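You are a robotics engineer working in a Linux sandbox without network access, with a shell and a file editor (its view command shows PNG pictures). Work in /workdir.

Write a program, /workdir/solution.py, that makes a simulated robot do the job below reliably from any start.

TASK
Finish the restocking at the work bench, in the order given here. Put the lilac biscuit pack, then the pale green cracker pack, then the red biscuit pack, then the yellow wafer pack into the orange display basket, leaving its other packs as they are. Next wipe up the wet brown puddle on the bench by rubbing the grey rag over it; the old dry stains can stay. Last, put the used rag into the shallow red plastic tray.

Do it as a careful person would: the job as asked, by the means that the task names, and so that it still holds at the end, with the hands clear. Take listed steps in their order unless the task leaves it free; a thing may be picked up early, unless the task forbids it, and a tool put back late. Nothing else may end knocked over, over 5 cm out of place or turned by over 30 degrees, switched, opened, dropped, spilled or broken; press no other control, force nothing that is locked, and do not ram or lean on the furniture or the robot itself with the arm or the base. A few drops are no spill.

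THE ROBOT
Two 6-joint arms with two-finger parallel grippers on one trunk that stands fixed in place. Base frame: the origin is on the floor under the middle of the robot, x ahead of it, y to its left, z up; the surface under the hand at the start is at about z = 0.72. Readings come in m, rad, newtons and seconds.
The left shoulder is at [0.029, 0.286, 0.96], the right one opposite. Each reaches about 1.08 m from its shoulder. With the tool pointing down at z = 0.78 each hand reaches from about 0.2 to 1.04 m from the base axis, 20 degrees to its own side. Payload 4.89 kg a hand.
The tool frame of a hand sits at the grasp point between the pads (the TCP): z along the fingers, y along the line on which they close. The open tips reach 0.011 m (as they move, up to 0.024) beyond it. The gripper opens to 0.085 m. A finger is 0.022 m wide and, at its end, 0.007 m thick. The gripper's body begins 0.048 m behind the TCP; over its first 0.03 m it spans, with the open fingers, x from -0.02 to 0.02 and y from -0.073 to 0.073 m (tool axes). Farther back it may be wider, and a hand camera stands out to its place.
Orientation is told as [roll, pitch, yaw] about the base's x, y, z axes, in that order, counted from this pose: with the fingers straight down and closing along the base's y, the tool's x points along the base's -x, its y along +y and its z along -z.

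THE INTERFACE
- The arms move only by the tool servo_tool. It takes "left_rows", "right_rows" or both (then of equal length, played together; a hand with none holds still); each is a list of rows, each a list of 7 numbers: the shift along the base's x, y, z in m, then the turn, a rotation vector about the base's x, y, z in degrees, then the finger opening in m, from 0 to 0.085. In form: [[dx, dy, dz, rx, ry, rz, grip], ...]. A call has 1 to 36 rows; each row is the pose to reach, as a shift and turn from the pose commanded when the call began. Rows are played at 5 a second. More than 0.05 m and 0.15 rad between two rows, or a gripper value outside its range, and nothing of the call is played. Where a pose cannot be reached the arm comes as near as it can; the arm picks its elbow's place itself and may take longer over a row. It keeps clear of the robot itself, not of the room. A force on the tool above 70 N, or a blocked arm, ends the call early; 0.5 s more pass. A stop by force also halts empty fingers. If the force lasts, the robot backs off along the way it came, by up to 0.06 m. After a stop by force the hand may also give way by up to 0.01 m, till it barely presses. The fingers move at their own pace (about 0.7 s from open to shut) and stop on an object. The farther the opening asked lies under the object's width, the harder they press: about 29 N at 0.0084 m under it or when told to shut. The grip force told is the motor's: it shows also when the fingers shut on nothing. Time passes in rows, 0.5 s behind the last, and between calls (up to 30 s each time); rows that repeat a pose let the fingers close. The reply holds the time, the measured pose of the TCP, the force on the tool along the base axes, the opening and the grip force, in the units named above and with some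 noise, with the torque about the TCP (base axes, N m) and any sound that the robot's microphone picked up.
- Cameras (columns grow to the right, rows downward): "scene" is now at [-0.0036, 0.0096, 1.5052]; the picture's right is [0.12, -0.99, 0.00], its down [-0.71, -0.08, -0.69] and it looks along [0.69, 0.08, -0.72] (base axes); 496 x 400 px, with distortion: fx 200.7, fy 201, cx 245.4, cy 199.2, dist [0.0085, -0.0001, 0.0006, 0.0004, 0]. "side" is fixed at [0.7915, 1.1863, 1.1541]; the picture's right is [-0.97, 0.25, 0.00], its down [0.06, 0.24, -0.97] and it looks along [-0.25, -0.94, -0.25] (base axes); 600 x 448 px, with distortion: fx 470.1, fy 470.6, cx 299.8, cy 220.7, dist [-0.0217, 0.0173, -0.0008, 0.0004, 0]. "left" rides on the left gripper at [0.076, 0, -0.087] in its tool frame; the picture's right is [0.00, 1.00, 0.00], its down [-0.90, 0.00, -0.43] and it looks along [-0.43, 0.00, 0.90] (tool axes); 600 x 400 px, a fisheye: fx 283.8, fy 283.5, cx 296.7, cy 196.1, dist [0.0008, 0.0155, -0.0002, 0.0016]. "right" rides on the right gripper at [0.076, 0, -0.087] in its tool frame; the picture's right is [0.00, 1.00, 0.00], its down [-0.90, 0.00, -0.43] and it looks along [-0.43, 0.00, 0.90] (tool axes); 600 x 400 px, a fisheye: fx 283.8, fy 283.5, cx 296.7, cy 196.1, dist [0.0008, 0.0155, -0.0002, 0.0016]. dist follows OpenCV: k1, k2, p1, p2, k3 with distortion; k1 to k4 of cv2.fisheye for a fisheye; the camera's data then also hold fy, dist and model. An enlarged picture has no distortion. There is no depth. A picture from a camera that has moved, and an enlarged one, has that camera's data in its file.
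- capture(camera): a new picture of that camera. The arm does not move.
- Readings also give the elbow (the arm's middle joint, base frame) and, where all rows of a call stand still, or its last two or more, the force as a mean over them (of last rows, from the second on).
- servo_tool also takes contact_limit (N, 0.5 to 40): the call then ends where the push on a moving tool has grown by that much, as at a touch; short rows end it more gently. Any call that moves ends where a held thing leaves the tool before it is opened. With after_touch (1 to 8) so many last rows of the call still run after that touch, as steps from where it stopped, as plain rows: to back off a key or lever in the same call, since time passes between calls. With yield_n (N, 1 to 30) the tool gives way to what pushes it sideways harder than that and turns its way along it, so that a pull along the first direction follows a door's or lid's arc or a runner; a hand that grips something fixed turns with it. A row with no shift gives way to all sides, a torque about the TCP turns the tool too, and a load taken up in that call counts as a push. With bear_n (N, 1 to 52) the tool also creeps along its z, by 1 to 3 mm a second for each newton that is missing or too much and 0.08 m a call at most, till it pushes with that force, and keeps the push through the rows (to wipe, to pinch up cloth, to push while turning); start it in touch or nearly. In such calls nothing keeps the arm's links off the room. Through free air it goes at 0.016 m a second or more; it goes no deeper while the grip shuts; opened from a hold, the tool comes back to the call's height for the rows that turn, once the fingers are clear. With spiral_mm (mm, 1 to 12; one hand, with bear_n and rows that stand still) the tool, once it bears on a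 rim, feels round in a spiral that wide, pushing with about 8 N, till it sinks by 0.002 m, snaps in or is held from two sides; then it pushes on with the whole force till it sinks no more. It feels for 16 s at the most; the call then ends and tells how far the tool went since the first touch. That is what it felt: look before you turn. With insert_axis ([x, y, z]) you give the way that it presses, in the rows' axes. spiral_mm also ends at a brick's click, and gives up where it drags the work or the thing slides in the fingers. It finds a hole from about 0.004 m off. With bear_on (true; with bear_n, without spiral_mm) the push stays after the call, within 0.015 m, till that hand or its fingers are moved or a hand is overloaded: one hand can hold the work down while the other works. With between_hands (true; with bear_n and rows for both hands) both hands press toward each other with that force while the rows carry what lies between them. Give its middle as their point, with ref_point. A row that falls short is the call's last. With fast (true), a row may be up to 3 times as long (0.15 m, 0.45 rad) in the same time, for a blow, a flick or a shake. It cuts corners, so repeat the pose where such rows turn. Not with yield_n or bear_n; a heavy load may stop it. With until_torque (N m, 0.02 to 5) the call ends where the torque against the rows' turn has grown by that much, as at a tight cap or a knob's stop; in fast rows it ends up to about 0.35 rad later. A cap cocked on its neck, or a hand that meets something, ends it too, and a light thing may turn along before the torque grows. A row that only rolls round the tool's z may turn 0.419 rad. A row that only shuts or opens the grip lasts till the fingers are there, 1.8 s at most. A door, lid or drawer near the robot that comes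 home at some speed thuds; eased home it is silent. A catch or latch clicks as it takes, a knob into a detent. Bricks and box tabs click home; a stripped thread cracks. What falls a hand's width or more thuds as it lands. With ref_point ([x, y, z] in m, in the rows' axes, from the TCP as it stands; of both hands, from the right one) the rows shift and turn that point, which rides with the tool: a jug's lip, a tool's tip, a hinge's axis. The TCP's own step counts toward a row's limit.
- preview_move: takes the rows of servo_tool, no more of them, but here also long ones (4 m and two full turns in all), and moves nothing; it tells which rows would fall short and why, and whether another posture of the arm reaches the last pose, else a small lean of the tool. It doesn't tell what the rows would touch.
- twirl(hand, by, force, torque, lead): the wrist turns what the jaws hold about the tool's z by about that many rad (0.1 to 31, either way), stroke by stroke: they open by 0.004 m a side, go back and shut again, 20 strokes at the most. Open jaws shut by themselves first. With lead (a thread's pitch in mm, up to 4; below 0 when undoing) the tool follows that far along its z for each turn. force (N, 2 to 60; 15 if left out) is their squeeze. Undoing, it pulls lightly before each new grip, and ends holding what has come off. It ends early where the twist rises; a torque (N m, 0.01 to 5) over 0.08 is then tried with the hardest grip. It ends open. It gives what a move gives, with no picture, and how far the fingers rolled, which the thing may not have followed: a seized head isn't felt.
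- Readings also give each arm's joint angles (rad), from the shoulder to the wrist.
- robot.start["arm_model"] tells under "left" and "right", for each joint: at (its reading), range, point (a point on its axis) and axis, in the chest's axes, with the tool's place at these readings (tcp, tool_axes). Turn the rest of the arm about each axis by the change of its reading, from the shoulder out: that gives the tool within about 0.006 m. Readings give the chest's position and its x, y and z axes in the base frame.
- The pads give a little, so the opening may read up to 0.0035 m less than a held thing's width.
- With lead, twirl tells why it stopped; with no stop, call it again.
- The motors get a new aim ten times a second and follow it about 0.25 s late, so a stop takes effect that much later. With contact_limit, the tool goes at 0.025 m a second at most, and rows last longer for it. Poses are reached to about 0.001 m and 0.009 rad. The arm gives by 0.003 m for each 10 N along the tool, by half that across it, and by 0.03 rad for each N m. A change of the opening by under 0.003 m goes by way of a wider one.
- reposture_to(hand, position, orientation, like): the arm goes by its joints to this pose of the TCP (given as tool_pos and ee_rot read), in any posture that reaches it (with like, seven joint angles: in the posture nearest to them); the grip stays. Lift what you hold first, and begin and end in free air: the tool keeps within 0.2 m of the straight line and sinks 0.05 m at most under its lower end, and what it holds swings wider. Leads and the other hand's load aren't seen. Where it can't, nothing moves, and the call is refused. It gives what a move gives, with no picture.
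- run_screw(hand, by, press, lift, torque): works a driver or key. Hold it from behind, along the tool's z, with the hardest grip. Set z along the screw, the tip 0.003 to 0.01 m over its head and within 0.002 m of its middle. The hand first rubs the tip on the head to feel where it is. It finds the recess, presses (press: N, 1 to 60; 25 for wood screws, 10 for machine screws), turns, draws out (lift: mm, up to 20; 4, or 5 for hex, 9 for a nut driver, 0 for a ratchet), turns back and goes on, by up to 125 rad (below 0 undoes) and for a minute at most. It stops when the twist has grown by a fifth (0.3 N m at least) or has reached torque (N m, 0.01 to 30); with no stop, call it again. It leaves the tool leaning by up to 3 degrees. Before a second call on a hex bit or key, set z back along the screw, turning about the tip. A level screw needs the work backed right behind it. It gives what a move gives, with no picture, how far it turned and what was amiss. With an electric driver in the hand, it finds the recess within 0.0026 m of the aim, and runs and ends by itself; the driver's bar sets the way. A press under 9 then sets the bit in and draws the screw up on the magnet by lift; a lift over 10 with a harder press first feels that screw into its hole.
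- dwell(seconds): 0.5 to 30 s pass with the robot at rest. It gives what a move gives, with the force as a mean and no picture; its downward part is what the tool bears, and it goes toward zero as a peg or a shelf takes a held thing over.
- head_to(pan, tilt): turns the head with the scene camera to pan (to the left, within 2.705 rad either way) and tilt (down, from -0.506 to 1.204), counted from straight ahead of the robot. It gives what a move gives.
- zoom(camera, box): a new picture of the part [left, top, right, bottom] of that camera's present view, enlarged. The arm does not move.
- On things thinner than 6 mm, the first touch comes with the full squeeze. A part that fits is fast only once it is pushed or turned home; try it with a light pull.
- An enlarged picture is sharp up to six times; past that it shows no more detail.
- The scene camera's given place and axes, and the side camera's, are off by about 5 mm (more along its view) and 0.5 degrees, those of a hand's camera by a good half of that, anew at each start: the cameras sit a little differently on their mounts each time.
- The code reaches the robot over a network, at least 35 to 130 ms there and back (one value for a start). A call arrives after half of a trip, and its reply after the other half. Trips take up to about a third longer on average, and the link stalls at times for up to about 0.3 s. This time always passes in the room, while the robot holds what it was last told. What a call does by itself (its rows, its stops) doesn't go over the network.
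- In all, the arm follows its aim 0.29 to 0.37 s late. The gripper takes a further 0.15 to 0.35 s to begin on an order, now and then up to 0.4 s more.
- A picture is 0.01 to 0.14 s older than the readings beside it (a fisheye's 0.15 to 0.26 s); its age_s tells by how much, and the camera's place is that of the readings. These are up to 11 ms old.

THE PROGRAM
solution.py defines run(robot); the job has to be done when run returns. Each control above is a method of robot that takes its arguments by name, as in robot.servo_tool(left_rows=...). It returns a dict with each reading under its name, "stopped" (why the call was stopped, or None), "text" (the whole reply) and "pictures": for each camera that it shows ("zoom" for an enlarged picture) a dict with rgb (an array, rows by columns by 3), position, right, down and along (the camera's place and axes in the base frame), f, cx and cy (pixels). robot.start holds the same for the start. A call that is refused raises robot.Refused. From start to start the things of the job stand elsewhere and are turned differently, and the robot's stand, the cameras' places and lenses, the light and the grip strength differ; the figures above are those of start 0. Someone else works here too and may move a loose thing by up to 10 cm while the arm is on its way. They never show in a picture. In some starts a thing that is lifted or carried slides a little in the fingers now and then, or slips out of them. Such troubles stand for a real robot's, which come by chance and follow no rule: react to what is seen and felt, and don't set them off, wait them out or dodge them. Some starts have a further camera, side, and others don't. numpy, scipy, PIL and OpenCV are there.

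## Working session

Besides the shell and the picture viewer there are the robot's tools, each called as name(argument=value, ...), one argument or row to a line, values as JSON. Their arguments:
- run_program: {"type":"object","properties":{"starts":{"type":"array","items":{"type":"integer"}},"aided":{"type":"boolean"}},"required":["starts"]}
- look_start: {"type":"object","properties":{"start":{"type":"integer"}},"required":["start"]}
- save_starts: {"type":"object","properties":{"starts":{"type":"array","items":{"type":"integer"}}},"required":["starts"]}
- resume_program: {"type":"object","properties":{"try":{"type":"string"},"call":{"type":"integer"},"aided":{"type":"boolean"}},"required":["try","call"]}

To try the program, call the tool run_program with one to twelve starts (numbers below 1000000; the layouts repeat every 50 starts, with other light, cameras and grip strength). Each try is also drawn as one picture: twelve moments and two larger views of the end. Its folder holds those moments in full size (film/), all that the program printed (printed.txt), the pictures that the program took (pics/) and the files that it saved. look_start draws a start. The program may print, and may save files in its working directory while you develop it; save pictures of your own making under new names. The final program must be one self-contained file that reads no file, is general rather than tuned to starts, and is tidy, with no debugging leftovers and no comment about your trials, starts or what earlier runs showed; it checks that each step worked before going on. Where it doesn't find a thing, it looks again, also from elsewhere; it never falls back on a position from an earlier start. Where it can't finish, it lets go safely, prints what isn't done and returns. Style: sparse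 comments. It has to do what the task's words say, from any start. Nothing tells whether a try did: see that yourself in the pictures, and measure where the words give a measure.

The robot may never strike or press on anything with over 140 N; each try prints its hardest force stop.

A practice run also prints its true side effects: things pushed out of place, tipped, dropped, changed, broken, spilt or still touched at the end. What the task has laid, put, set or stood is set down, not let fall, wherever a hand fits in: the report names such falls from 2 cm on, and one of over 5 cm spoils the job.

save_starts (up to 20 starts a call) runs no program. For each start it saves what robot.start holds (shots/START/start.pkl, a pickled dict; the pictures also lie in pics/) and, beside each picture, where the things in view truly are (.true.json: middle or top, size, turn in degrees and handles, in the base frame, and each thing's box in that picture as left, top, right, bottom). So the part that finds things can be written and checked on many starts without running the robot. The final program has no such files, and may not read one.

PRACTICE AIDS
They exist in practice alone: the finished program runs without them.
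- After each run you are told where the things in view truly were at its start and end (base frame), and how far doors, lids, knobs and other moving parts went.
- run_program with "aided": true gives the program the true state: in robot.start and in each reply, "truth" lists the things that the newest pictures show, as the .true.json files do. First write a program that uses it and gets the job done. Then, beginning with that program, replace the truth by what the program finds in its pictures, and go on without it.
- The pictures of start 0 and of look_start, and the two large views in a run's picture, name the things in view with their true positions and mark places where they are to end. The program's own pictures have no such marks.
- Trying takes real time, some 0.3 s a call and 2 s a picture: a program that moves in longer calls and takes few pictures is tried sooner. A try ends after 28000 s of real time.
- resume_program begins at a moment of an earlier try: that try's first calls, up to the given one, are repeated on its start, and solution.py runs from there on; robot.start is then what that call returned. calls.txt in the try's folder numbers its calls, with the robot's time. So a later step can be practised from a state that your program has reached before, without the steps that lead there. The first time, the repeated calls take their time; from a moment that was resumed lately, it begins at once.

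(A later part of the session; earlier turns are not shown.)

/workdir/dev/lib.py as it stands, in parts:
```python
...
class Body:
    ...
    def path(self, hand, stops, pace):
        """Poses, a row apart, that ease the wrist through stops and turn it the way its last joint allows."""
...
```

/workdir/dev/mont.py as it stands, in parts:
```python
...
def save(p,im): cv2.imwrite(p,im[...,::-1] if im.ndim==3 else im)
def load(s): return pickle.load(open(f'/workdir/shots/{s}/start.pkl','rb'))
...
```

```bash
cd /workdir && ls runs/034_start200 runs/034_start200/pics runs/034_start200/film | head -120; cat runs/034_*/printed.txt; tail -32 runs/034_start200/calls.txt | cut -c1-160; cat dev/pud.py
```

```text
runs/034_start200:
calls.txt
film
film.png
pics
printed.txt
solution.py

runs/034_start200/film:
00_0s.png
01_17s.png
02_36s.png
03_56s.png
04_81s.png
05_106s.png
06_122s.png
07_153s.png
08_176s.png
09_210s.png
10_236s.png
11_260s.png

runs/034_start200/pics:
000_left.json
000_left.png
000_right.json
000_right.png
000_scene.json
000_scene.png
000_side.json
000_side.png
004_right.json
004_right.png
006_scene.json
006_scene.png
007_zoom.json
007_zoom.png
011_left.json
011_left.png
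016_left.json
016_left.png
020_left.json
020_left.png
024_left.json
024_left.png
031_left.json
031_left.png
034_left.json
034_left.png
038_left.json
038_left.png
043_left.json
043_left.png
049_left.json
049_left.png
053_left.json
053_left.png
058_left.json
058_left.png
062_left.json
062_left.png
068_left.json
068_left.png
072_left.json
072_left.png
077_left.json
077_left.png
081_left.json
081_left.png
086_left.json
086_left.png
088_left.json
088_left.png
092_scene.json
092_scene.png
093_zoom.json
093_zoom.png
095_left.json
095_left.png
097_left.json
097_left.png
101_left.json
101_left.png
105_scene.json
105_scene.png
106_zoom.json
106_zoom.png
120_scene.json
120_scene.png
121_zoom.json
121_zoom.png
123_left.json
123_left.png
131_left.json
131_left.png
76 182.0 s servo_tool
77 182.1 s capture
78 184.2 s servo_tool
79 187.1 s servo_tool
80 187.2 s capture
81 191.4 s servo_tool
82 193.8 s servo_tool
83 195.3 s head_to
84 195.4 s capture
85 195.5 s zoom
86 198.6 s servo_tool
87 201.4 s servo_tool
88 203.6 s servo_tool
89 210.2 s servo_tool
90 216.9 s servo_tool
91 223.6 s servo_tool
92 230.3 s servo_tool
93 232.9 s servo_tool
94 235.6 s servo_tool
95 237.1 s head_to
96 237.2 s capture
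97 237.3 s zoom
98 241.1 s servo_tool
99 241.2 s capture
100 245.2 s servo_tool
101 248.1 s servo_tool
102 250.3 s servo_tool
103 252.0 s servo_tool
104 254.5 s servo_tool
105 256.6 s servo_tool
106 256.6 s capture
107 259.5 s servo_tool
# before / after pictures of the puddle, the last view into the basket and of the tray, for each run of a batch
from vw import *
import re
ims=[];names=[]
for r in sys.argv[1:]:
    run=r.replace('s','_start'); V=views(run)
    log=open(f'/workdir/runs/{run}/log.txt').read()
    k=int(re.findall(r'find_puddle \(V(\d+)\)',log)[-1])
    first=next(v for v in V[k+1:] if v[2]=='scene')
    same=[v for v in V[k+1:] if v[2]=='scene' and np.allclose(v[0]['along'],first[0]['along'],atol=0.02)]
    b=int(re.findall(r'shows_at \(V(\d+)',log)[-1])
    ims+=[V[b][0]['rgb'],same[0][0]['rgb'],same[-1][0]['rgb'],V[-1][0]['rgb']]; names+=[r+' basket','before','after','tray']
sheet(ims,names,'/tmp/v.png',cols=8,w=245)
```

```bash
cd /workdir/dev && cat > chk.py <<'E'
# check sheet from pics/ alone: last view into the basket, puddle before / after, tray
import sys,glob,json,os,numpy as np
from PIL import Image,ImageDraw
W=int(os.environ.get('W',245)); cols=int(os.environ.get('C',8)); H=W*3//4
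ims=[]
for r in sys.argv[1:]:
    d='/workdir/runs/'+r.replace('s','_start')+'/pics/'
    fs=sorted(glob.glob(d+'*.png')); js=[json.load(open(f[:-3]+'json')) for f in fs]
    z=[i for i,f in enumerate(fs) if 'zoom' in f]
    last=z[-1]
    same=[i for i in z if np.allclose(js[i]['along'],js[last]['along'],atol=0.02) and abs(js[i]['f']/js[last]['f']-1)<0.05]
    hand=[i for i,f in enumerate(fs) if ('left' in f or 'right' in f)]
    b=[i for i in hand if i<same[0]][-2]
    for n,i in ((r+' basket',b),('before',same[0]),('after x%d'%(len(same)-1),last),('tray',hand[-1])):
        im=Image.open(fs[i]).convert('RGB').resize((W,H)); ImageDraw.Draw(im).text((3,3),n,fill=(0,0,255)); ims.append(im)
S=Image.new('RGB',(W*cols,H*((len(ims)+cols-1)//cols)))
for i,im in enumerate(ims): S.paste(im,(i%cols*W,i//cols*H))
S.save('/tmp/v.png')
E
python3 chk.py $(for s in 200 203 206 209 212 216 221 224 229 233 236 238; do echo 034s$s; done)
```

```text
(no output)
```

View /tmp/v.png

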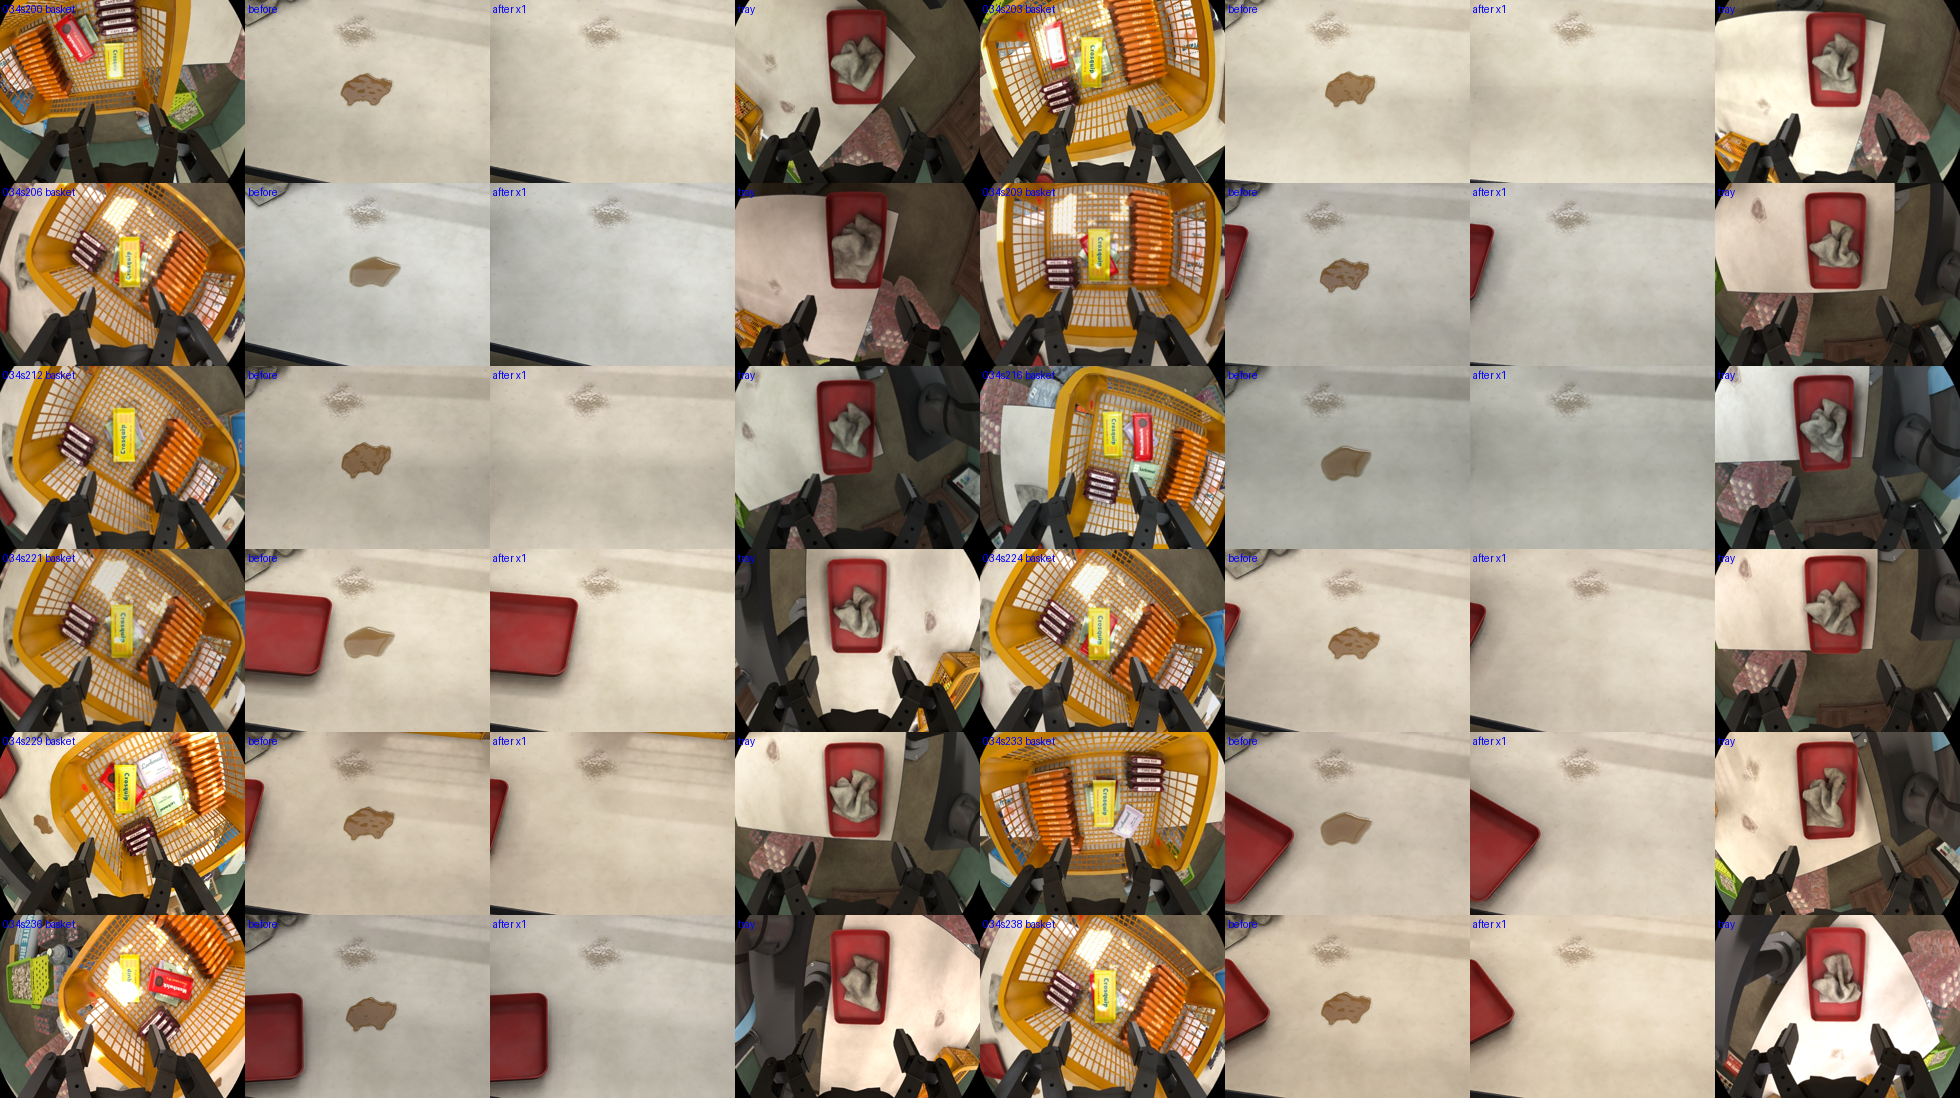

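run_program(
  starts=[40,41,42,43,44,45,46,47,48,49],
)

```text
start 40: the program ran to its end; ended at 272 s after 111 calls; force stops 0; side effects: none; picture: runs/035_start40/film.png
truly, at the start (base frame, m): tea biscuit pack middle [0.677, -0.071, 0.725], turned -126.0 degrees; orange display basket top [0.96, -0.032, 0.726], turned 90.0 degrees; cracker pack middle [0.349, -0.375, 0.725], turned 119.0 degrees; cream biscuit pack middle [0.408, -0.031, 0.727], turned 4.0 degrees; wafer pack middle [0.679, -0.417, 0.725], turned -29.0 degrees; dust rag middle [0.676, 0.337, 0.733], its own corners [[0.678, 0.314, 0.723], [0.546, 0.342, 0.723], [0.74, 0.469, 0.724], [0.765, 0.236, 0.725]], 62% lying open; red tray top [0.381, 0.406, 0.724], turned 6.0 degrees; crisp bag middle [0.675, -0.64, 0.745], turned 94.0 degrees
truly, at the end (base frame, m): tea biscuit pack middle [0.937, 0.004, 0.731], turned -121.0 degrees; cracker pack middle [0.941, 0.003, 0.742], turned 130.0 degrees; cream biscuit pack middle [1.003, 0.063, 0.732], turned 136.0 degrees; wafer pack middle [0.938, 0.005, 0.752], turned 37.0 degrees; dust rag middle [0.39, 0.414, 0.747], its own corners [[0.397, 0.4, 0.739], [0.327, 0.429, 0.728], [0.394, 0.401, 0.727], [0.447, 0.364, 0.727]], 24% lying open; red tray top [0.381, 0.406, 0.724], turned 6.0 degrees; plastic tray middle [0.381, 0.406, 0.734], turned 6.0 degrees; crisp bag middle [0.675, -0.64, 0.745], turned 94.0 degrees; sponge middle [0.37, -0.77, 0.736]; cardboard tray middle [0.676, -0.715, 0.759], turned 90.0 degrees; cake bar middle [0.6, -0.8, 0.733], turned 96.0 degrees

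start 41: the program ran to its end; ended at 263 s after 110 calls; force stops 0; side effects: none; picture: runs/035_start41/film.png
truly, at the start (base frame, m): tea biscuit pack middle [0.587, -0.022, 0.725], turned -151.0 degrees; cracker pack middle [0.354, -0.333, 0.725], turned 2.0 degrees; cream biscuit pack middle [0.476, -0.459, 0.727], turned 169.0 degrees; wafer pack middle [0.658, -0.476, 0.725], turned -180.0 degrees; dust rag middle [0.676, 0.287, 0.733], its own corners [[0.678, 0.264, 0.723], [0.546, 0.293, 0.723], [0.74, 0.42, 0.724], [0.765, 0.187, 0.725]], 62% lying open; red tray top [0.357, 0.403, 0.724], turned -7.0 degrees
truly, at the end (base frame, m): tea biscuit pack middle [0.936, -0.017, 0.731], turned -86.0 degrees; orange display basket top [0.987, -0.045, 0.726], turned 90.0 degrees; cracker pack middle [0.937, -0.016, 0.742], turned -127.0 degrees; cream biscuit pack middle [1.018, 0.058, 0.732], turned 163.0 degrees; wafer pack middle [0.934, -0.017, 0.752], turned -150.0 degrees; dust rag middle [0.365, 0.406, 0.744], its own corners [[0.37, 0.381, 0.73], [0.311, 0.435, 0.727], [0.352, 0.406, 0.727], [0.419, 0.322, 0.731]], 30% lying open; red tray top [0.357, 0.403, 0.724], turned -7.0 degrees; plastic tray middle [0.357, 0.403, 0.734], turned -7.0 degrees; crisp bag middle [0.675, -0.69, 0.745], turned 94.0 degrees; sponge middle [0.37, -0.82, 0.736]; cardboard tray middle [0.676, -0.765, 0.759], turned 90.0 degrees

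start 42: the program ran to its end; ended at 366 s after 159 calls; force stops 0; side effects: none; picture: runs/035_start42/film.png
truly, at the start (base frame, m): tea biscuit pack middle [0.575, 0.099, 0.725], turned -1.0 degrees; orange display basket top [0.96, 0.018, 0.726], turned 90.0 degrees; cracker pack middle [0.376, -0.346, 0.725], turned 128.0 degrees; cream biscuit pack middle [0.51, -0.057, 0.727], turned 59.0 degrees; wafer pack middle [0.619, -0.319, 0.725], turned 77.0 degrees; dust rag middle [0.676, 0.387, 0.733], its own corners [[0.678, 0.364, 0.723], [0.546, 0.392, 0.723], [0.74, 0.519, 0.724], [0.765, 0.286, 0.725]], 62% lying open; red tray top [0.439, 0.39, 0.724], turned 82.0 degrees
truly, at the end (base frame, m): tea biscuit pack middle [0.944, 0.05, 0.731], turned 137.0 degrees; orange display basket top [0.96, 0.018, 0.726], turned 90.0 degrees; cracker pack middle [1.004, 0.111, 0.731], turned -43.0 degrees; cream biscuit pack middle [0.946, 0.048, 0.743], turned -7.0 degrees; wafer pack middle [0.998, 0.114, 0.741], turned 158.0 degrees; dust rag middle [0.438, 0.396, 0.743], its own corners [[0.465, 0.397, 0.728], [0.407, 0.329, 0.727], [0.451, 0.423, 0.727], [0.508, 0.488, 0.73]], 33% lying open; red tray top [0.439, 0.39, 0.724], turned 82.0 degrees; plastic tray middle [0.439, 0.39, 0.734], turned 82.0 degrees; sponge middle [0.37, -0.72, 0.736]; crisp bag middle [0.675, -0.59, 0.745], turned 94.0 degrees; cardboard tray middle [0.676, -0.665, 0.759], turned 90.0 degrees; cake bar middle [0.6, -0.75, 0.733], turned 96.0 degrees

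start 43: the program ran to its end; ended at 262 s after 108 calls; force stops 0; side effects: none; picture: runs/035_start43/film.png
truly, at the start (base frame, m): tea biscuit pack middle [0.711, -0.092, 0.725], turned -24.0 degrees; orange display basket top [1.01, -0.032, 0.726], turned 90.0 degrees; cracker pack middle [0.487, -0.067, 0.725], turned 125.0 degrees; cream biscuit pack middle [0.382, -0.385, 0.727], turned 117.0 degrees; wafer pack middle [0.737, -0.378, 0.725], turned -61.0 degrees; dust rag middle [0.726, 0.337, 0.733], its own corners [[0.728, 0.314, 0.723], [0.596, 0.343, 0.723], [0.79, 0.47, 0.724], [0.815, 0.237, 0.725]], 62% lying open; red tray top [0.421, 0.311, 0.724], turned -168.0 degrees; plastic tray middle [0.421, 0.311, 0.734], turned -168.0 degrees
truly, at the end (base frame, m): tea biscuit pack middle [0.966, -0.005, 0.731], turned 78.0 degrees; cracker pack middle [0.963, -0.001, 0.742], turned 50.0 degrees; cream biscuit pack middle [0.963, -0.001, 0.754], turned 33.0 degrees; wafer pack middle [0.963, -0.004, 0.765], turned -149.0 degrees; dust rag middle [0.428, 0.311, 0.746], its own corners [[0.443, 0.269, 0.737], [0.366, 0.339, 0.727], [0.423, 0.295, 0.727], [0.516, 0.258, 0.731]], 28% lying open; red tray top [0.421, 0.311, 0.724], turned -168.0 degrees; sponge middle [0.42, -0.77, 0.736]; crisp bag middle [0.725, -0.64, 0.745], turned 94.0 degrees; plastic tray middle [0.421, 0.311, 0.734], turned -168.0 degrees; cardboard tray middle [0.726, -0.715, 0.759], turned 90.0 degrees

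start 44: the program ran to its end; ended at 249 s after 110 calls; force stops 0; side effects: none; picture: runs/035_start44/film.png
truly, at the start (base frame, m): tea biscuit pack middle [0.581, 0.016, 0.725], turned 6.0 degrees; orange display basket top [0.96, -0.032, 0.726], turned 90.0 degrees; cracker pack middle [0.415, -0.046, 0.725], turned 55.0 degrees; cream biscuit pack middle [0.447, -0.32, 0.727], turned 71.0 degrees; wafer pack middle [0.586, -0.22, 0.725], turned 177.0 degrees; dust rag middle [0.676, 0.337, 0.733], its own corners [[0.678, 0.314, 0.723], [0.546, 0.342, 0.723], [0.74, 0.469, 0.724], [0.765, 0.236, 0.725]], 62% lying open; red tray top [0.385, 0.33, 0.724], turned -105.0 degrees
truly, at the end (base frame, m): tea biscuit pack middle [0.926, -0.004, 0.731], turned -63.0 degrees; orange display basket top [0.96, -0.032, 0.726], turned 90.0 degrees; cracker pack middle [0.991, 0.074, 0.731], turned 147.0 degrees; cream biscuit pack middle [0.926, -0.002, 0.743], turned 38.0 degrees; wafer pack middle [0.929, -0.004, 0.754], turned -9.0 degrees; dust rag middle [0.383, 0.338, 0.747], its own corners [[0.403, 0.35, 0.735], [0.361, 0.274, 0.727], [0.397, 0.351, 0.727], [0.455, 0.381, 0.727]], 25% lying open; red tray top [0.385, 0.33, 0.724], turned -105.0 degrees; crisp bag middle [0.675, -0.64, 0.745], turned 94.0 degrees; sponge middle [0.37, -0.77, 0.736]; cardboard tray middle [0.676, -0.715, 0.759], turned 90.0 degrees; plastic tray middle [0.385, 0.33, 0.734], turned -105.0 degrees; cake bar middle [0.6, -0.8, 0.733], turned 96.0 degrees

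start 45: the program ran to its end; ended at 269 s after 114 calls; force stops 0; side effects: none; picture: runs/035_start45/film.png
truly, at the start (base frame, m): tea biscuit pack middle [0.619, 0.065, 0.725], turned -172.0 degrees; orange display basket top [0.914, -0.071, 0.726], turned 180.0 degrees; cracker pack middle [0.343, -0.298, 0.725], turned 174.0 degrees; cream biscuit pack middle [0.439, -0.433, 0.727], turned -76.0 degrees; wafer pack middle [0.74, -0.395, 0.725], turned -129.0 degrees; dust rag middle [0.676, 0.287, 0.733], its own corners [[0.678, 0.264, 0.723], [0.546, 0.292, 0.723], [0.74, 0.419, 0.724], [0.765, 0.186, 0.725]], 62% lying open; red tray top [0.382, 0.291, 0.724], turned 147.0 degrees
truly, at the end (base frame, m): tea biscuit pack middle [0.892, -0.043, 0.731], turned -177.0 degrees; orange display basket top [0.914, -0.071, 0.726], turned 180.0 degrees; cracker pack middle [0.898, -0.131, 0.731], turned -179.0 degrees; cream biscuit pack middle [0.799, -0.036, 0.732], turned 91.0 degrees; wafer pack middle [0.879, -0.05, 0.741], turned -92.0 degrees; dust rag middle [0.382, 0.281, 0.747], its own corners [[0.393, 0.265, 0.746], [0.339, 0.327, 0.727], [0.37, 0.284, 0.727], [0.395, 0.198, 0.729]], 25% lying open; red tray top [0.382, 0.291, 0.724], turned 147.0 degrees; crisp bag middle [0.675, -0.69, 0.745], turned 94.0 degrees; sponge middle [0.37, -0.82, 0.736]; cardboard tray middle [0.676, -0.765, 0.759], turned 90.0 degrees; plastic tray middle [0.382, 0.291, 0.734], turned 147.0 degrees

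start 46: the program ran to its end; ended at 291 s after 117 calls; force stops 0; side effects: none; picture: runs/035_start46/film.png
truly, at the start (base frame, m): tea biscuit pack middle [0.693, -0.2, 0.725], turned 7.0 degrees; orange display basket top [1.01, 0.018, 0.726], turned 90.0 degrees; cracker pack middle [0.43, -0.371, 0.725], turned -82.0 degrees; cream biscuit pack middle [0.377, -0.253, 0.727], turned -148.0 degrees; wafer pack middle [0.675, -0.329, 0.725], turned 118.0 degrees; dust rag middle [0.726, 0.387, 0.733], its own corners [[0.728, 0.364, 0.723], [0.596, 0.393, 0.723], [0.79, 0.52, 0.724], [0.815, 0.287, 0.725]], 62% lying open; red tray top [0.415, 0.502, 0.724], turned -157.0 degrees
truly, at the end (base frame, m): tea biscuit pack middle [0.966, 0.045, 0.731], turned -68.0 degrees; orange display basket top [1.01, 0.018, 0.726], turned 90.0 degrees; cracker pack middle [0.959, 0.04, 0.742], turned -66.0 degrees; cream biscuit pack middle [0.967, 0.039, 0.754], turned -165.0 degrees; wafer pack middle [0.964, 0.038, 0.765], turned -177.0 degrees; dust rag middle [0.42, 0.51, 0.744], its own corners [[0.429, 0.503, 0.739], [0.362, 0.501, 0.726], [0.434, 0.497, 0.726], [0.533, 0.49, 0.729]], 32% lying open; red tray top [0.415, 0.502, 0.724], turned -157.0 degrees; plastic tray middle [0.415, 0.502, 0.734], turned -157.0 degrees; sponge middle [0.42, -0.72, 0.736]; crisp bag middle [0.725, -0.59, 0.745], turned 94.0 degrees; cake bar middle [0.65, -0.75, 0.733], turned 96.0 degrees; cardboard tray middle [0.726, -0.665, 0.759], turned 90.0 degrees

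start 47: the program ran to its end; ended at 287 s after 119 calls; force stops 0; side effects: none; picture: runs/035_start47/film.png
truly, at the start (base frame, m): tea biscuit pack middle [0.672, 0.022, 0.725], turned 5.0 degrees; orange display basket top [1.01, 0.018, 0.726], turned 90.0 degrees; cracker pack middle [0.461, -0.012, 0.725], turned -161.0 degrees; cream biscuit pack middle [0.339, -0.226, 0.727], turned 104.0 degrees; wafer pack middle [0.641, -0.289, 0.725], turned 74.0 degrees; dust rag middle [0.726, 0.387, 0.733], its own corners [[0.728, 0.364, 0.723], [0.596, 0.392, 0.723], [0.79, 0.519, 0.724], [0.815, 0.286, 0.725]], 62% lying open; red tray top [0.488, 0.371, 0.724], turned 84.0 degrees
truly, at the end (base frame, m): tea biscuit pack middle [0.955, 0.04, 0.731], turned -42.0 degrees; cracker pack middle [0.958, 0.042, 0.742], turned -70.0 degrees; cream biscuit pack middle [0.957, 0.041, 0.754], turned 5.0 degrees; wafer pack middle [1.039, 0.134, 0.73], turned -176.0 degrees; dust rag middle [0.488, 0.382, 0.743], its own corners [[0.513, 0.391, 0.739], [0.456, 0.322, 0.727], [0.501, 0.38, 0.727], [0.56, 0.435, 0.729]], 27% lying open; red tray top [0.488, 0.371, 0.724], turned 84.0 degrees; sponge middle [0.42, -0.72, 0.736]; plastic tray middle [0.488, 0.371, 0.734], turned 84.0 degrees; crisp bag middle [0.725, -0.59, 0.745], turned 94.0 degrees; cake bar middle [0.65, -0.75, 0.733], turned 96.0 degrees; cardboard tray middle [0.726, -0.665, 0.759], turned 90.0 degrees

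start 48: the program ran to its end; ended at 282 s after 118 calls; force stops 0; side effects: none; picture: runs/035_start48/film.png
truly, at the start (base frame, m): tea biscuit pack middle [0.691, -0.31, 0.725], turned -104.0 degrees; orange display basket top [0.96, -0.082, 0.726], turned 90.0 degrees; cracker pack middle [0.427, -0.236, 0.725], turned -57.0 degrees; cream biscuit pack middle [0.281, -0.132, 0.727], turned -77.0 degrees; wafer pack middle [0.564, -0.133, 0.725], turned 75.0 degrees; dust rag middle [0.676, 0.287, 0.733], its own corners [[0.678, 0.264, 0.723], [0.546, 0.292, 0.723], [0.74, 0.419, 0.724], [0.765, 0.186, 0.725]], 62% lying open; red tray top [0.398, 0.39, 0.724], turned 64.0 degrees
truly, at the end (base frame, m): tea biscuit pack middle [0.922, -0.06, 0.731], turned -88.0 degrees; orange display basket top [0.96, -0.082, 0.726], turned 90.0 degrees; cracker pack middle [0.912, -0.057, 0.742], turned -86.0 degrees; cream biscuit pack middle [0.995, 0.033, 0.732], turned -174.0 degrees; wafer pack middle [0.92, -0.059, 0.752], turned 164.0 degrees; dust rag middle [0.397, 0.404, 0.744], its own corners [[0.408, 0.412, 0.731], [0.368, 0.36, 0.726], [0.391, 0.408, 0.727], [0.475, 0.409, 0.729]], 25% lying open; red tray top [0.398, 0.39, 0.724], turned 64.0 degrees; plastic tray middle [0.398, 0.39, 0.734], turned 64.0 degrees; crisp bag middle [0.675, -0.69, 0.745], turned 94.0 degrees; sponge middle [0.37, -0.82, 0.736]; cardboard tray middle [0.676, -0.765, 0.759], turned 90.0 degrees

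start 49: the program ran to its end; ended at 255 s after 110 calls; force stops 0; side effects: none; picture: runs/035_start49/film.png
truly, at the start (base frame, m): tea biscuit pack middle [0.633, 0.01, 0.725], turned -172.0 degrees; orange display basket top [0.96, -0.032, 0.726], turned 90.0 degrees; cracker pack middle [0.406, -0.083, 0.725], turned 33.0 degrees; cream biscuit pack middle [0.487, -0.383, 0.727], turned 88.0 degrees; wafer pack middle [0.611, -0.239, 0.725], turned -133.0 degrees; dust rag middle [0.676, 0.337, 0.733], its own corners [[0.678, 0.314, 0.723], [0.546, 0.342, 0.723], [0.74, 0.469, 0.724], [0.765, 0.236, 0.725]], 62% lying open; red tray top [0.376, 0.319, 0.724], turned -136.0 degrees
truly, at the end (base frame, m): tea biscuit pack middle [0.936, 0.006, 0.731], turned -122.0 degrees; orange display basket top [0.96, -0.032, 0.726], turned 90.0 degrees; cracker pack middle [0.911, -0.005, 0.742], turned 95.0 degrees; cream biscuit pack middle [0.993, 0.073, 0.732], turned 132.0 degrees; wafer pack middle [0.997, 0.07, 0.743], turned -30.0 degrees; dust rag middle [0.38, 0.331, 0.747], its own corners [[0.399, 0.309, 0.735], [0.322, 0.303, 0.727], [0.405, 0.314, 0.727], [0.477, 0.326, 0.727]], 26% lying open; red tray top [0.376, 0.319, 0.724], turned -136.0 degrees; crisp bag middle [0.675, -0.64, 0.745], turned 94.0 degrees; sponge middle [0.37, -0.77, 0.736]; cardboard tray middle [0.676, -0.715, 0.759], turned 90.0 degrees; plastic tray middle [0.376, 0.319, 0.734], turned -136.0 degrees; cake bar middle [0.6, -0.8, 0.733], turned 96.0 degrees
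```

```bash
cd /workdir/dev && wc -c ../runs/035_*/printed.txt | tail -11; python3 chk.py $(for s in 40 41 42 43 44 45 46 47 48 49; do echo 035s$s; done); for s in 40 41 42 43 44 45 46 47 48 49; do echo -n "$s: "; awk '{printf "%s", substr($4,1,1)=="s"?".":substr($4,1,1)}' ../runs/035_start$s/calls.txt; echo; done
```

```text
0 ../runs/035_start40/printed.txt
0 ../runs/035_start41/printed.txt
0 ../runs/035_start42/printed.txt
0 ../runs/035_start43/printed.txt
0 ../runs/035_start44/printed.txt
0 ../runs/035_start45/printed.txt
0 ../runs/035_start46/printed.txt
0 ../runs/035_start47/printed.txt
0 ../runs/035_start48/printed.txt
0 ../runs/035_start49/printed.txt
0 total
40: ..chcz..c..cp..c..c....c..c..cp..c..c....c.cp..c..c....c..cp..c..c....c..c.hcz.c.c..c..hcz........hcz.c......c.
41: ..chcz..c..cp..c..c....c.cp..c..c....c..cp..c..c....c...cp..c..c....c..c.hcz.c.c..c..hcz.........hcz.c......c.
42: ..chcz..c..cp..c..c....c..cp..c...c..c.......c.cp..c....hcz.cp..c..c....c.cp..c....hcz.c..cp..c....hcz.c..cp..c..c....c.c.hcz.c.c..c..hcz.........hcz.c......c.
43: ..chcz..c..cp..c..c....c..cp..c..c....c.cp..c..c....c.cp..c..c....c...c.hcz.c.c..c..hcz........hcz.c......c.
44: ..chcz..c...cp..c..c....c.cp..c..c....c..cp..c..c....c.cp..c...c....c...c.hcz.c.c..c..hcz........hcz.c......c.
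45: ..chcz.c.cp..c..c....c.c..cp..c..c....c..cp..c...c....c..cp..c..c.c.....c..c.hcz.c.c..c..hcz.........hcz.c......c.
46: ..chcz..c.cp..c...c....c.cp..c..c....c..cp..c..c....c.cp..c...cp..c...c....c..c.hcz.c.c..c..hcz.........hcz.c......c.
47: ..chcz..c..cp..c...cp..c...c....c.cp..c..c....c..cp..c..c....c..cp..c...c....c..c.hcz.c.c..c..hcz.........hcz.c......c.
48: ..chcz..c..cp..c..c....c..cp..c..c....c..cp..c..c....c...cp..c..cp..c..c....c...c.hcz.c.c..c..hcz........hcz.c......c.
49: ..chcz..c..cp..c..c....c.cp..c..c....c..cp..c..c..c.....c.cp..c..c....c.c.hcz.c.c..c..hcz........hcz.c......c.
```

View /tmp/v.png

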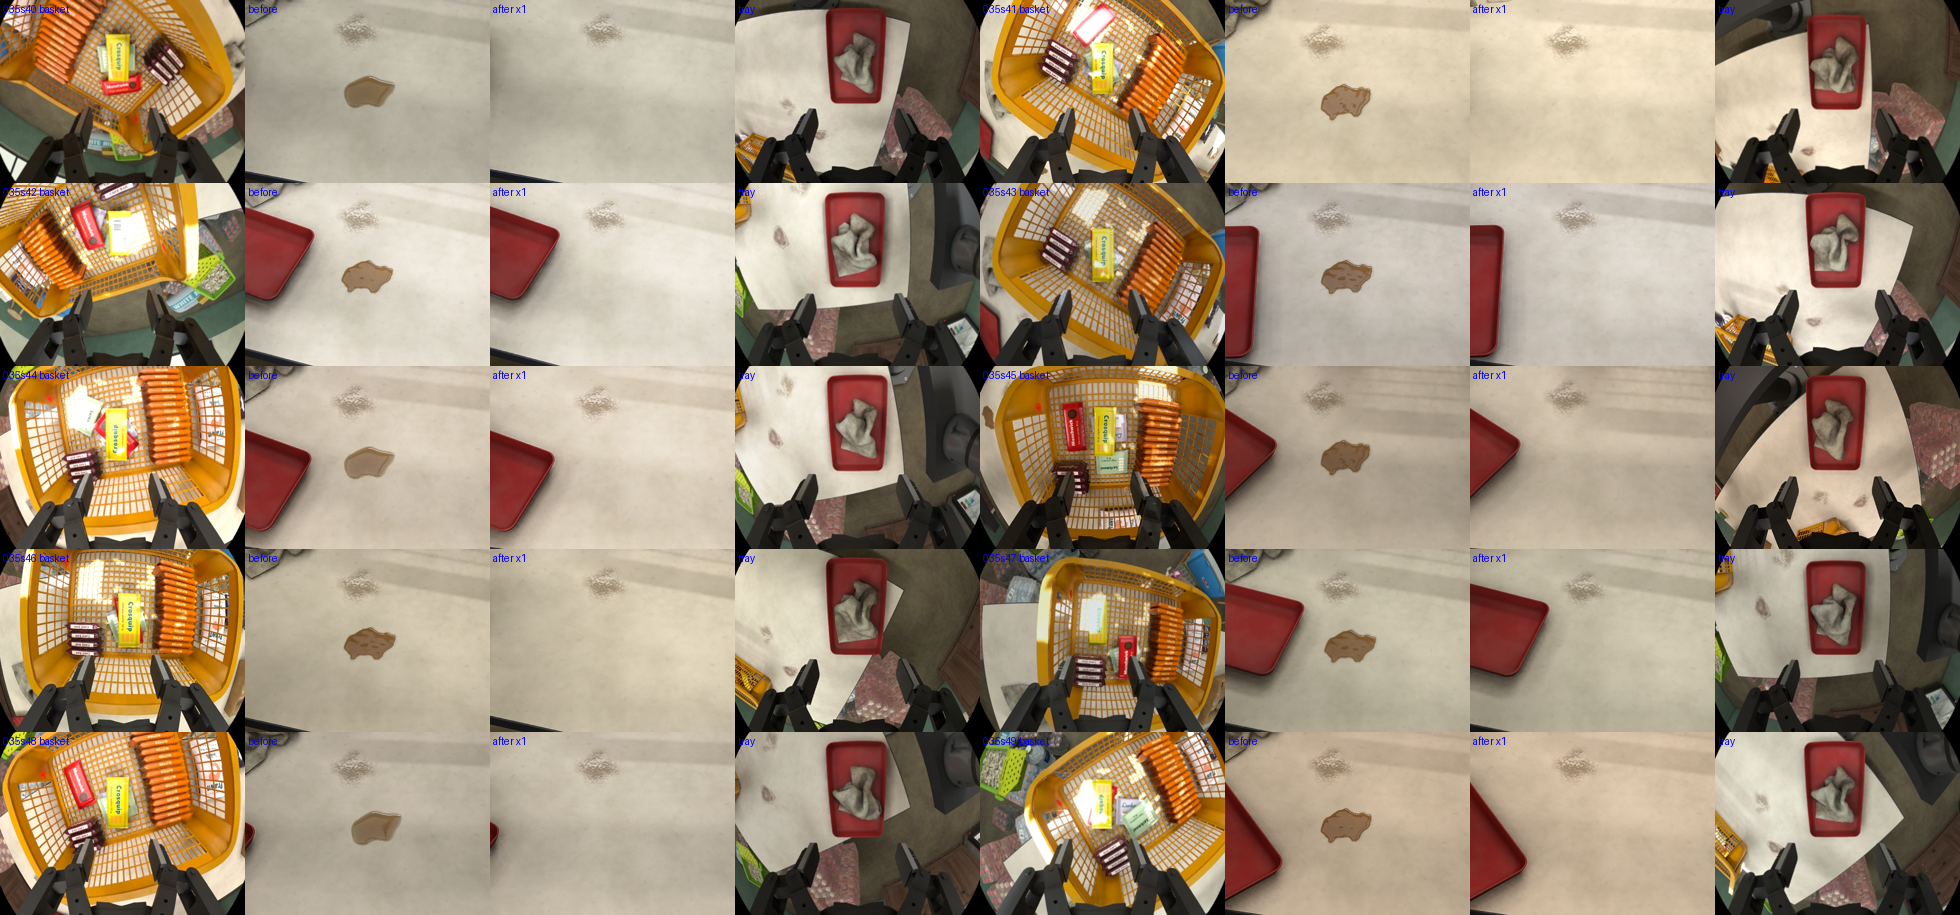

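```bash
cd /workdir/dev && cat > seq.py <<'E'
import sys,glob,os
from PIL import Image,ImageDraw
W=int(os.environ.get('W',280)); cols=int(os.environ.get('C',7)); H=W*2//3
ims=[]
for a in sys.argv[2:]:
    r,rng=a.split(':'); lo,hi=map(int,rng.split('-'))
    fs=[f for f in sorted(glob.glob('/workdir/runs/'+r.replace('s','_start')+'/pics/*.png')) if 'scene' not in f and '/000_' not in f]
    for f in fs[lo:hi]:
        im=Image.open(f).convert('RGB').resize((W,H)); ImageDraw.Draw(im).text((3,3),r[3:]+' '+os.path.basename(f)[:-4],fill=(0,0,255)); ims.append(im)
S=Image.new('RGB',(W*cols,H*((len(ims)+cols-1)//cols)))
for i,im in enumerate(ims): S.paste(im,(i%cols*W,i//cols*H))
S.save(sys.argv[1])
E
python3 seq.py /tmp/a.png 035s42:1-29; C=6 W=320 python3 seq.py /tmp/b.png 035s46:15-21 035s47:3-9 035s48:15-21 035s45:15-21 035s49:10-16
```

```text
(no output)
```

View /tmp/a.png

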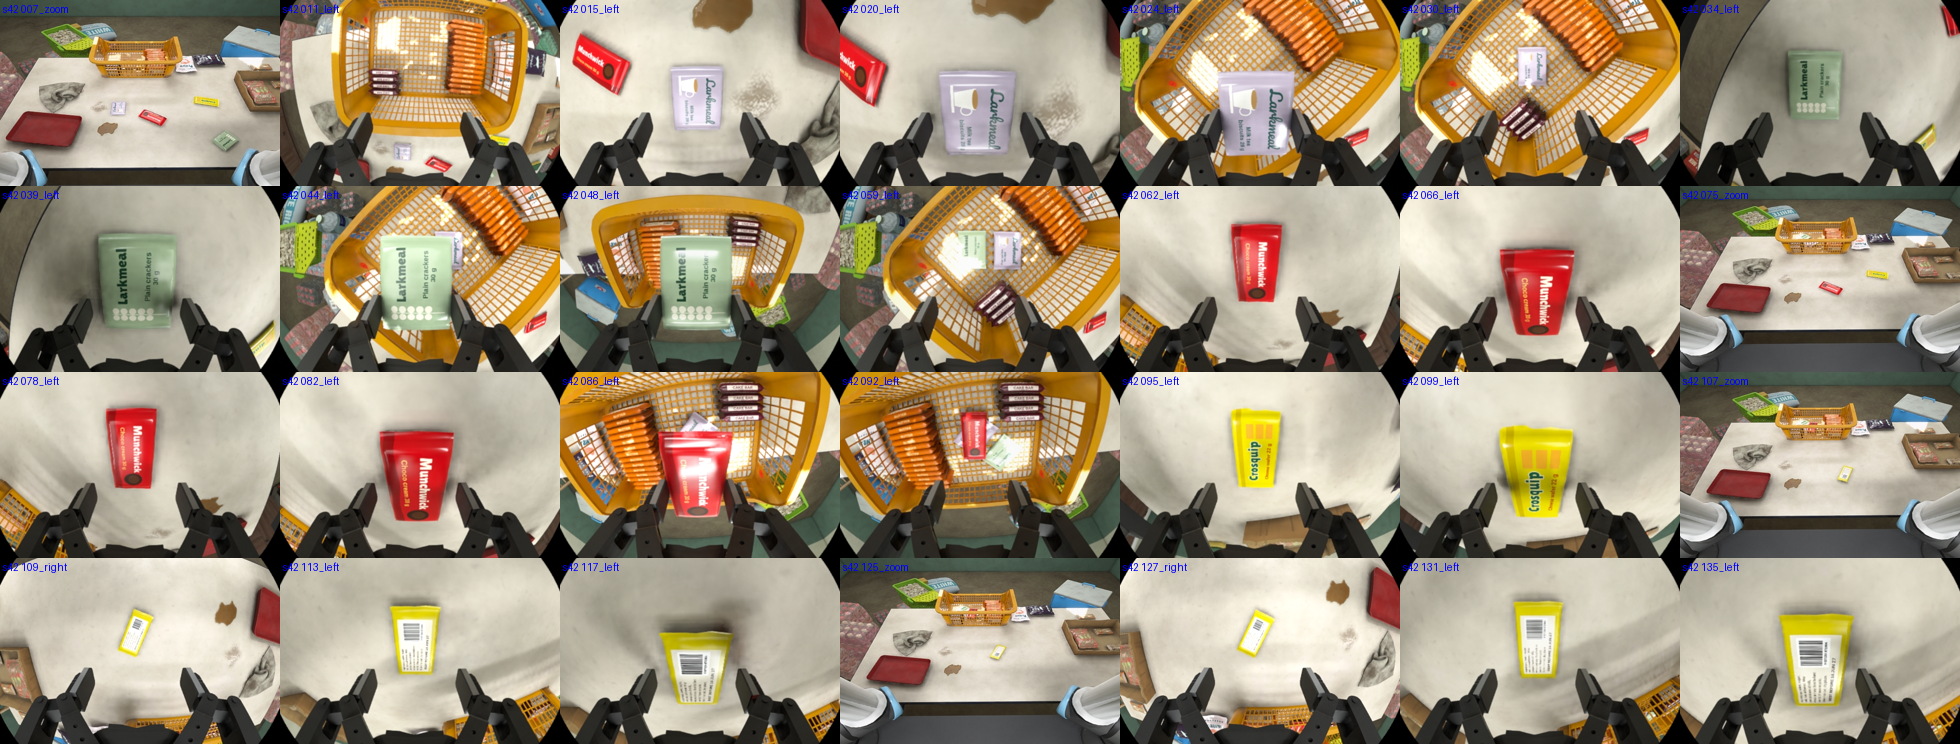

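View /tmp/b.png

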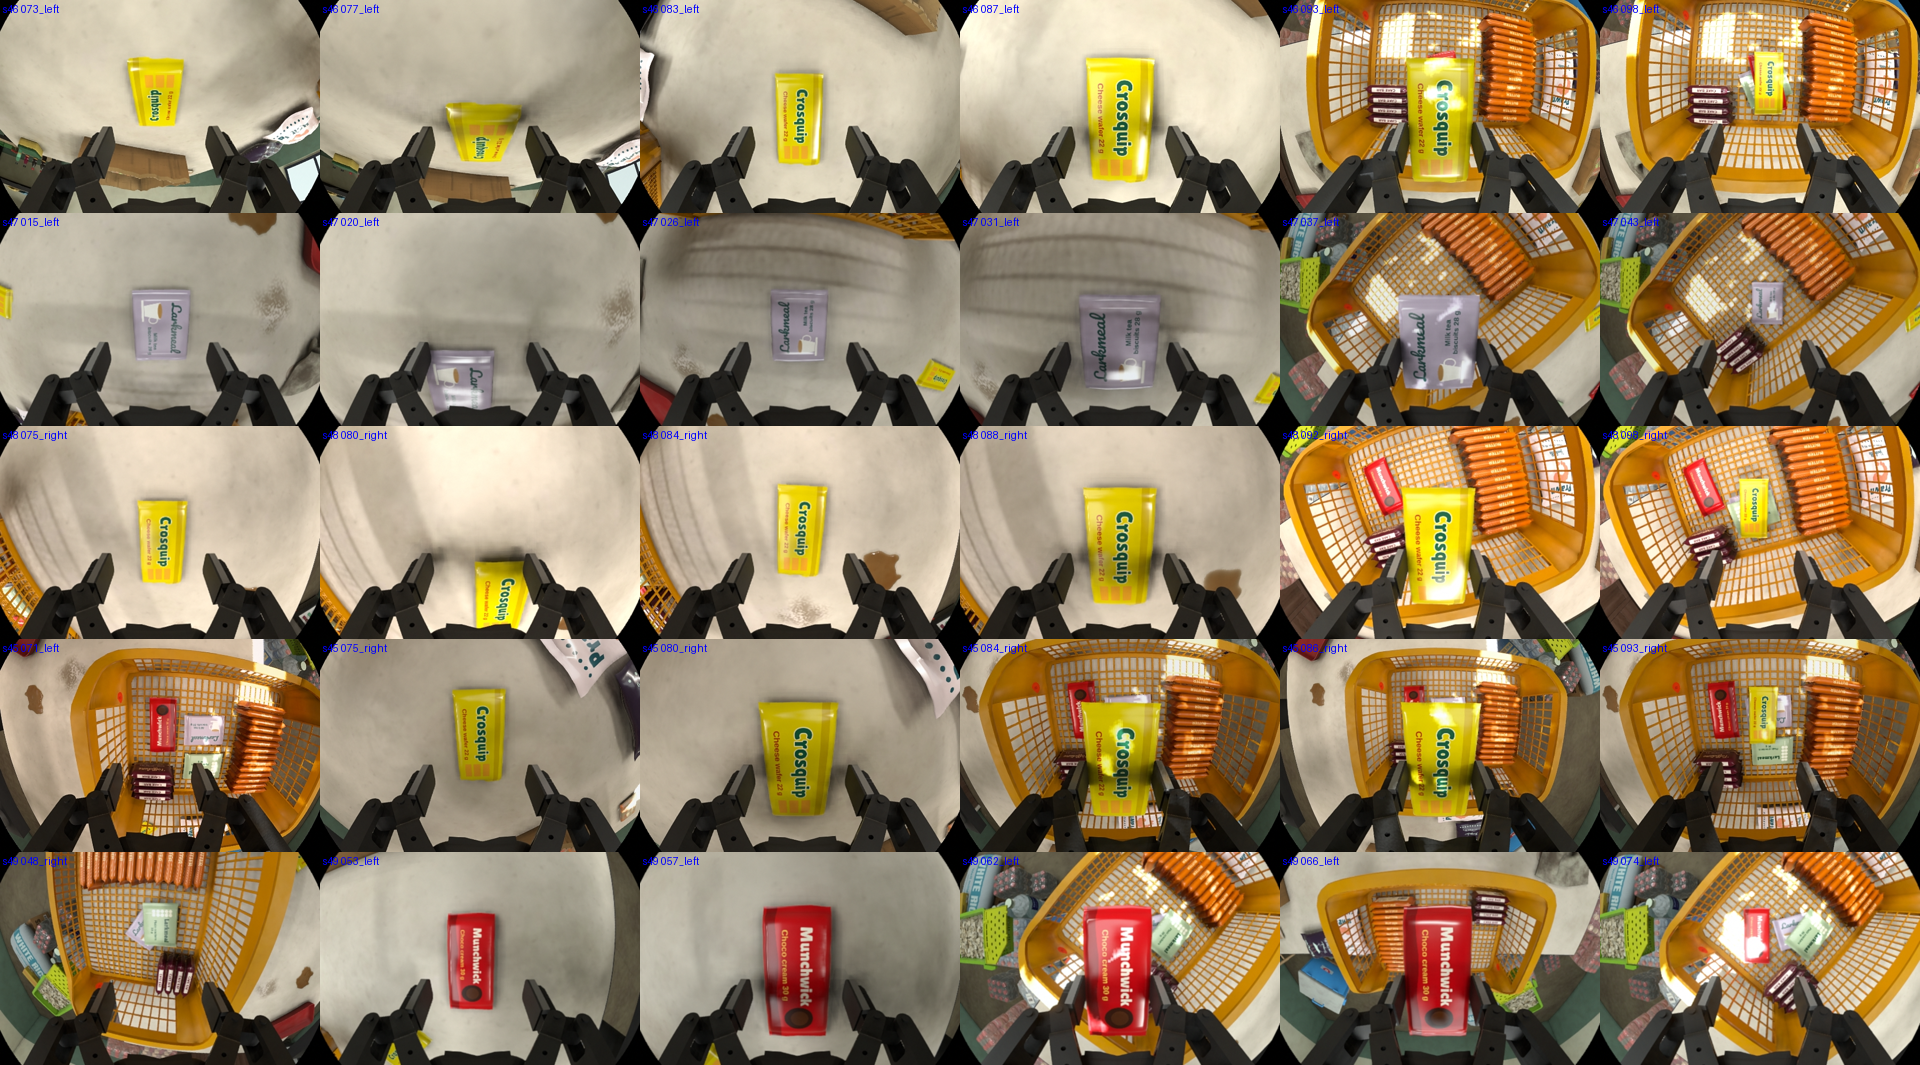

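```bash
cd /workdir && cmp solution.py runs/035_start40/solution.py && cmp solution.py runs/034_start200/solution.py && echo same; for s in 200 203 206 209 212 216 221 224 229 233 236 238; do echo -n "$s: "; awk '{printf "%s", substr($4,1,1)=="s"?".":substr($4,1,1)}' runs/034_start$s/calls.txt; echo; done
```

```text
same
200: ..chcz..c..cp..c..c....c.cp..c..c....c..cp..c..c....c..cp..c..c...c.c.hcz.c.c..c..hcz.........hcz.c......c.
203: ..chcz..c..cp..c..c....c.cp..c....hcz.cp..c..c....c.cp..c....hcz.cp..c..c....c..cp..c..c....c...c.hcz.c.c..c..hcz.........hcz.c......c.
206: ..chcz..c..cp..c..c....c.cp..c..c....c..cp..c...hcz.c..cp..c...c....c...cp..c..c....c...c.hcz.c.c..c..hcz........hcz.c......c.
209: ..chcz..c.cp..c..c....c..cp..c..c....c.cp..c..c....c..cp..c..c....c...c.hcz.c.c..c..hcz.........hcz.c......c.
212: ..chcz..c.cp..c..c....c.c...cp..c..c....c.cp..c..c....c.cp..c..c....c..c.hcz.c.c..c..hcz........hcz.c......c.
216: ..chcz..c.cp..c...c....c.cp..c..c....c..cp..c..c....c...cp..c..c....c..c.hcz.c.c..c..hcz........hcz.c......c.
221: ..chcz..c..cp..c..c....c.cp..c..c....c.cp..c..c....c.cp..c..c....c...c.hcz.c.c..c..hcz........hcz.c......c.
224: ..chcz..c..cp..c..c....c.c..cp..c..c....c.cp..c....hcz.cp..c..c....c....cp..c...c....c...c.hcz.c.c..c..hcz.........hcz.c......c.
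229: ..chcz.c..c..cp..c..c....c..cp..c..c....c.cp..c..c....c..cp..c..c....c..c.hcz.c.c..c..hcz.........hcz.c......c.
233: ..chcz..c....cp..c....c..c......c...cp..c..c....c.cp..c..c....c.cp..c..c....c..c.hcz.c.c..c..hcz........hcz.c......c.
236: ..chcz..c...cp..c..c....c..cp..c..c....c.cp..c..c....c..cp..c..c....c.c.hcz.c.c..c..hcz........hcz.c......c.
238: ..chcz..c...c....c...cp..c..c....c.cp..c..c....c..cp..c...c....c.cp..c..c....c...c.hcz.c.c..c..hcz.........hcz.c......c.
```

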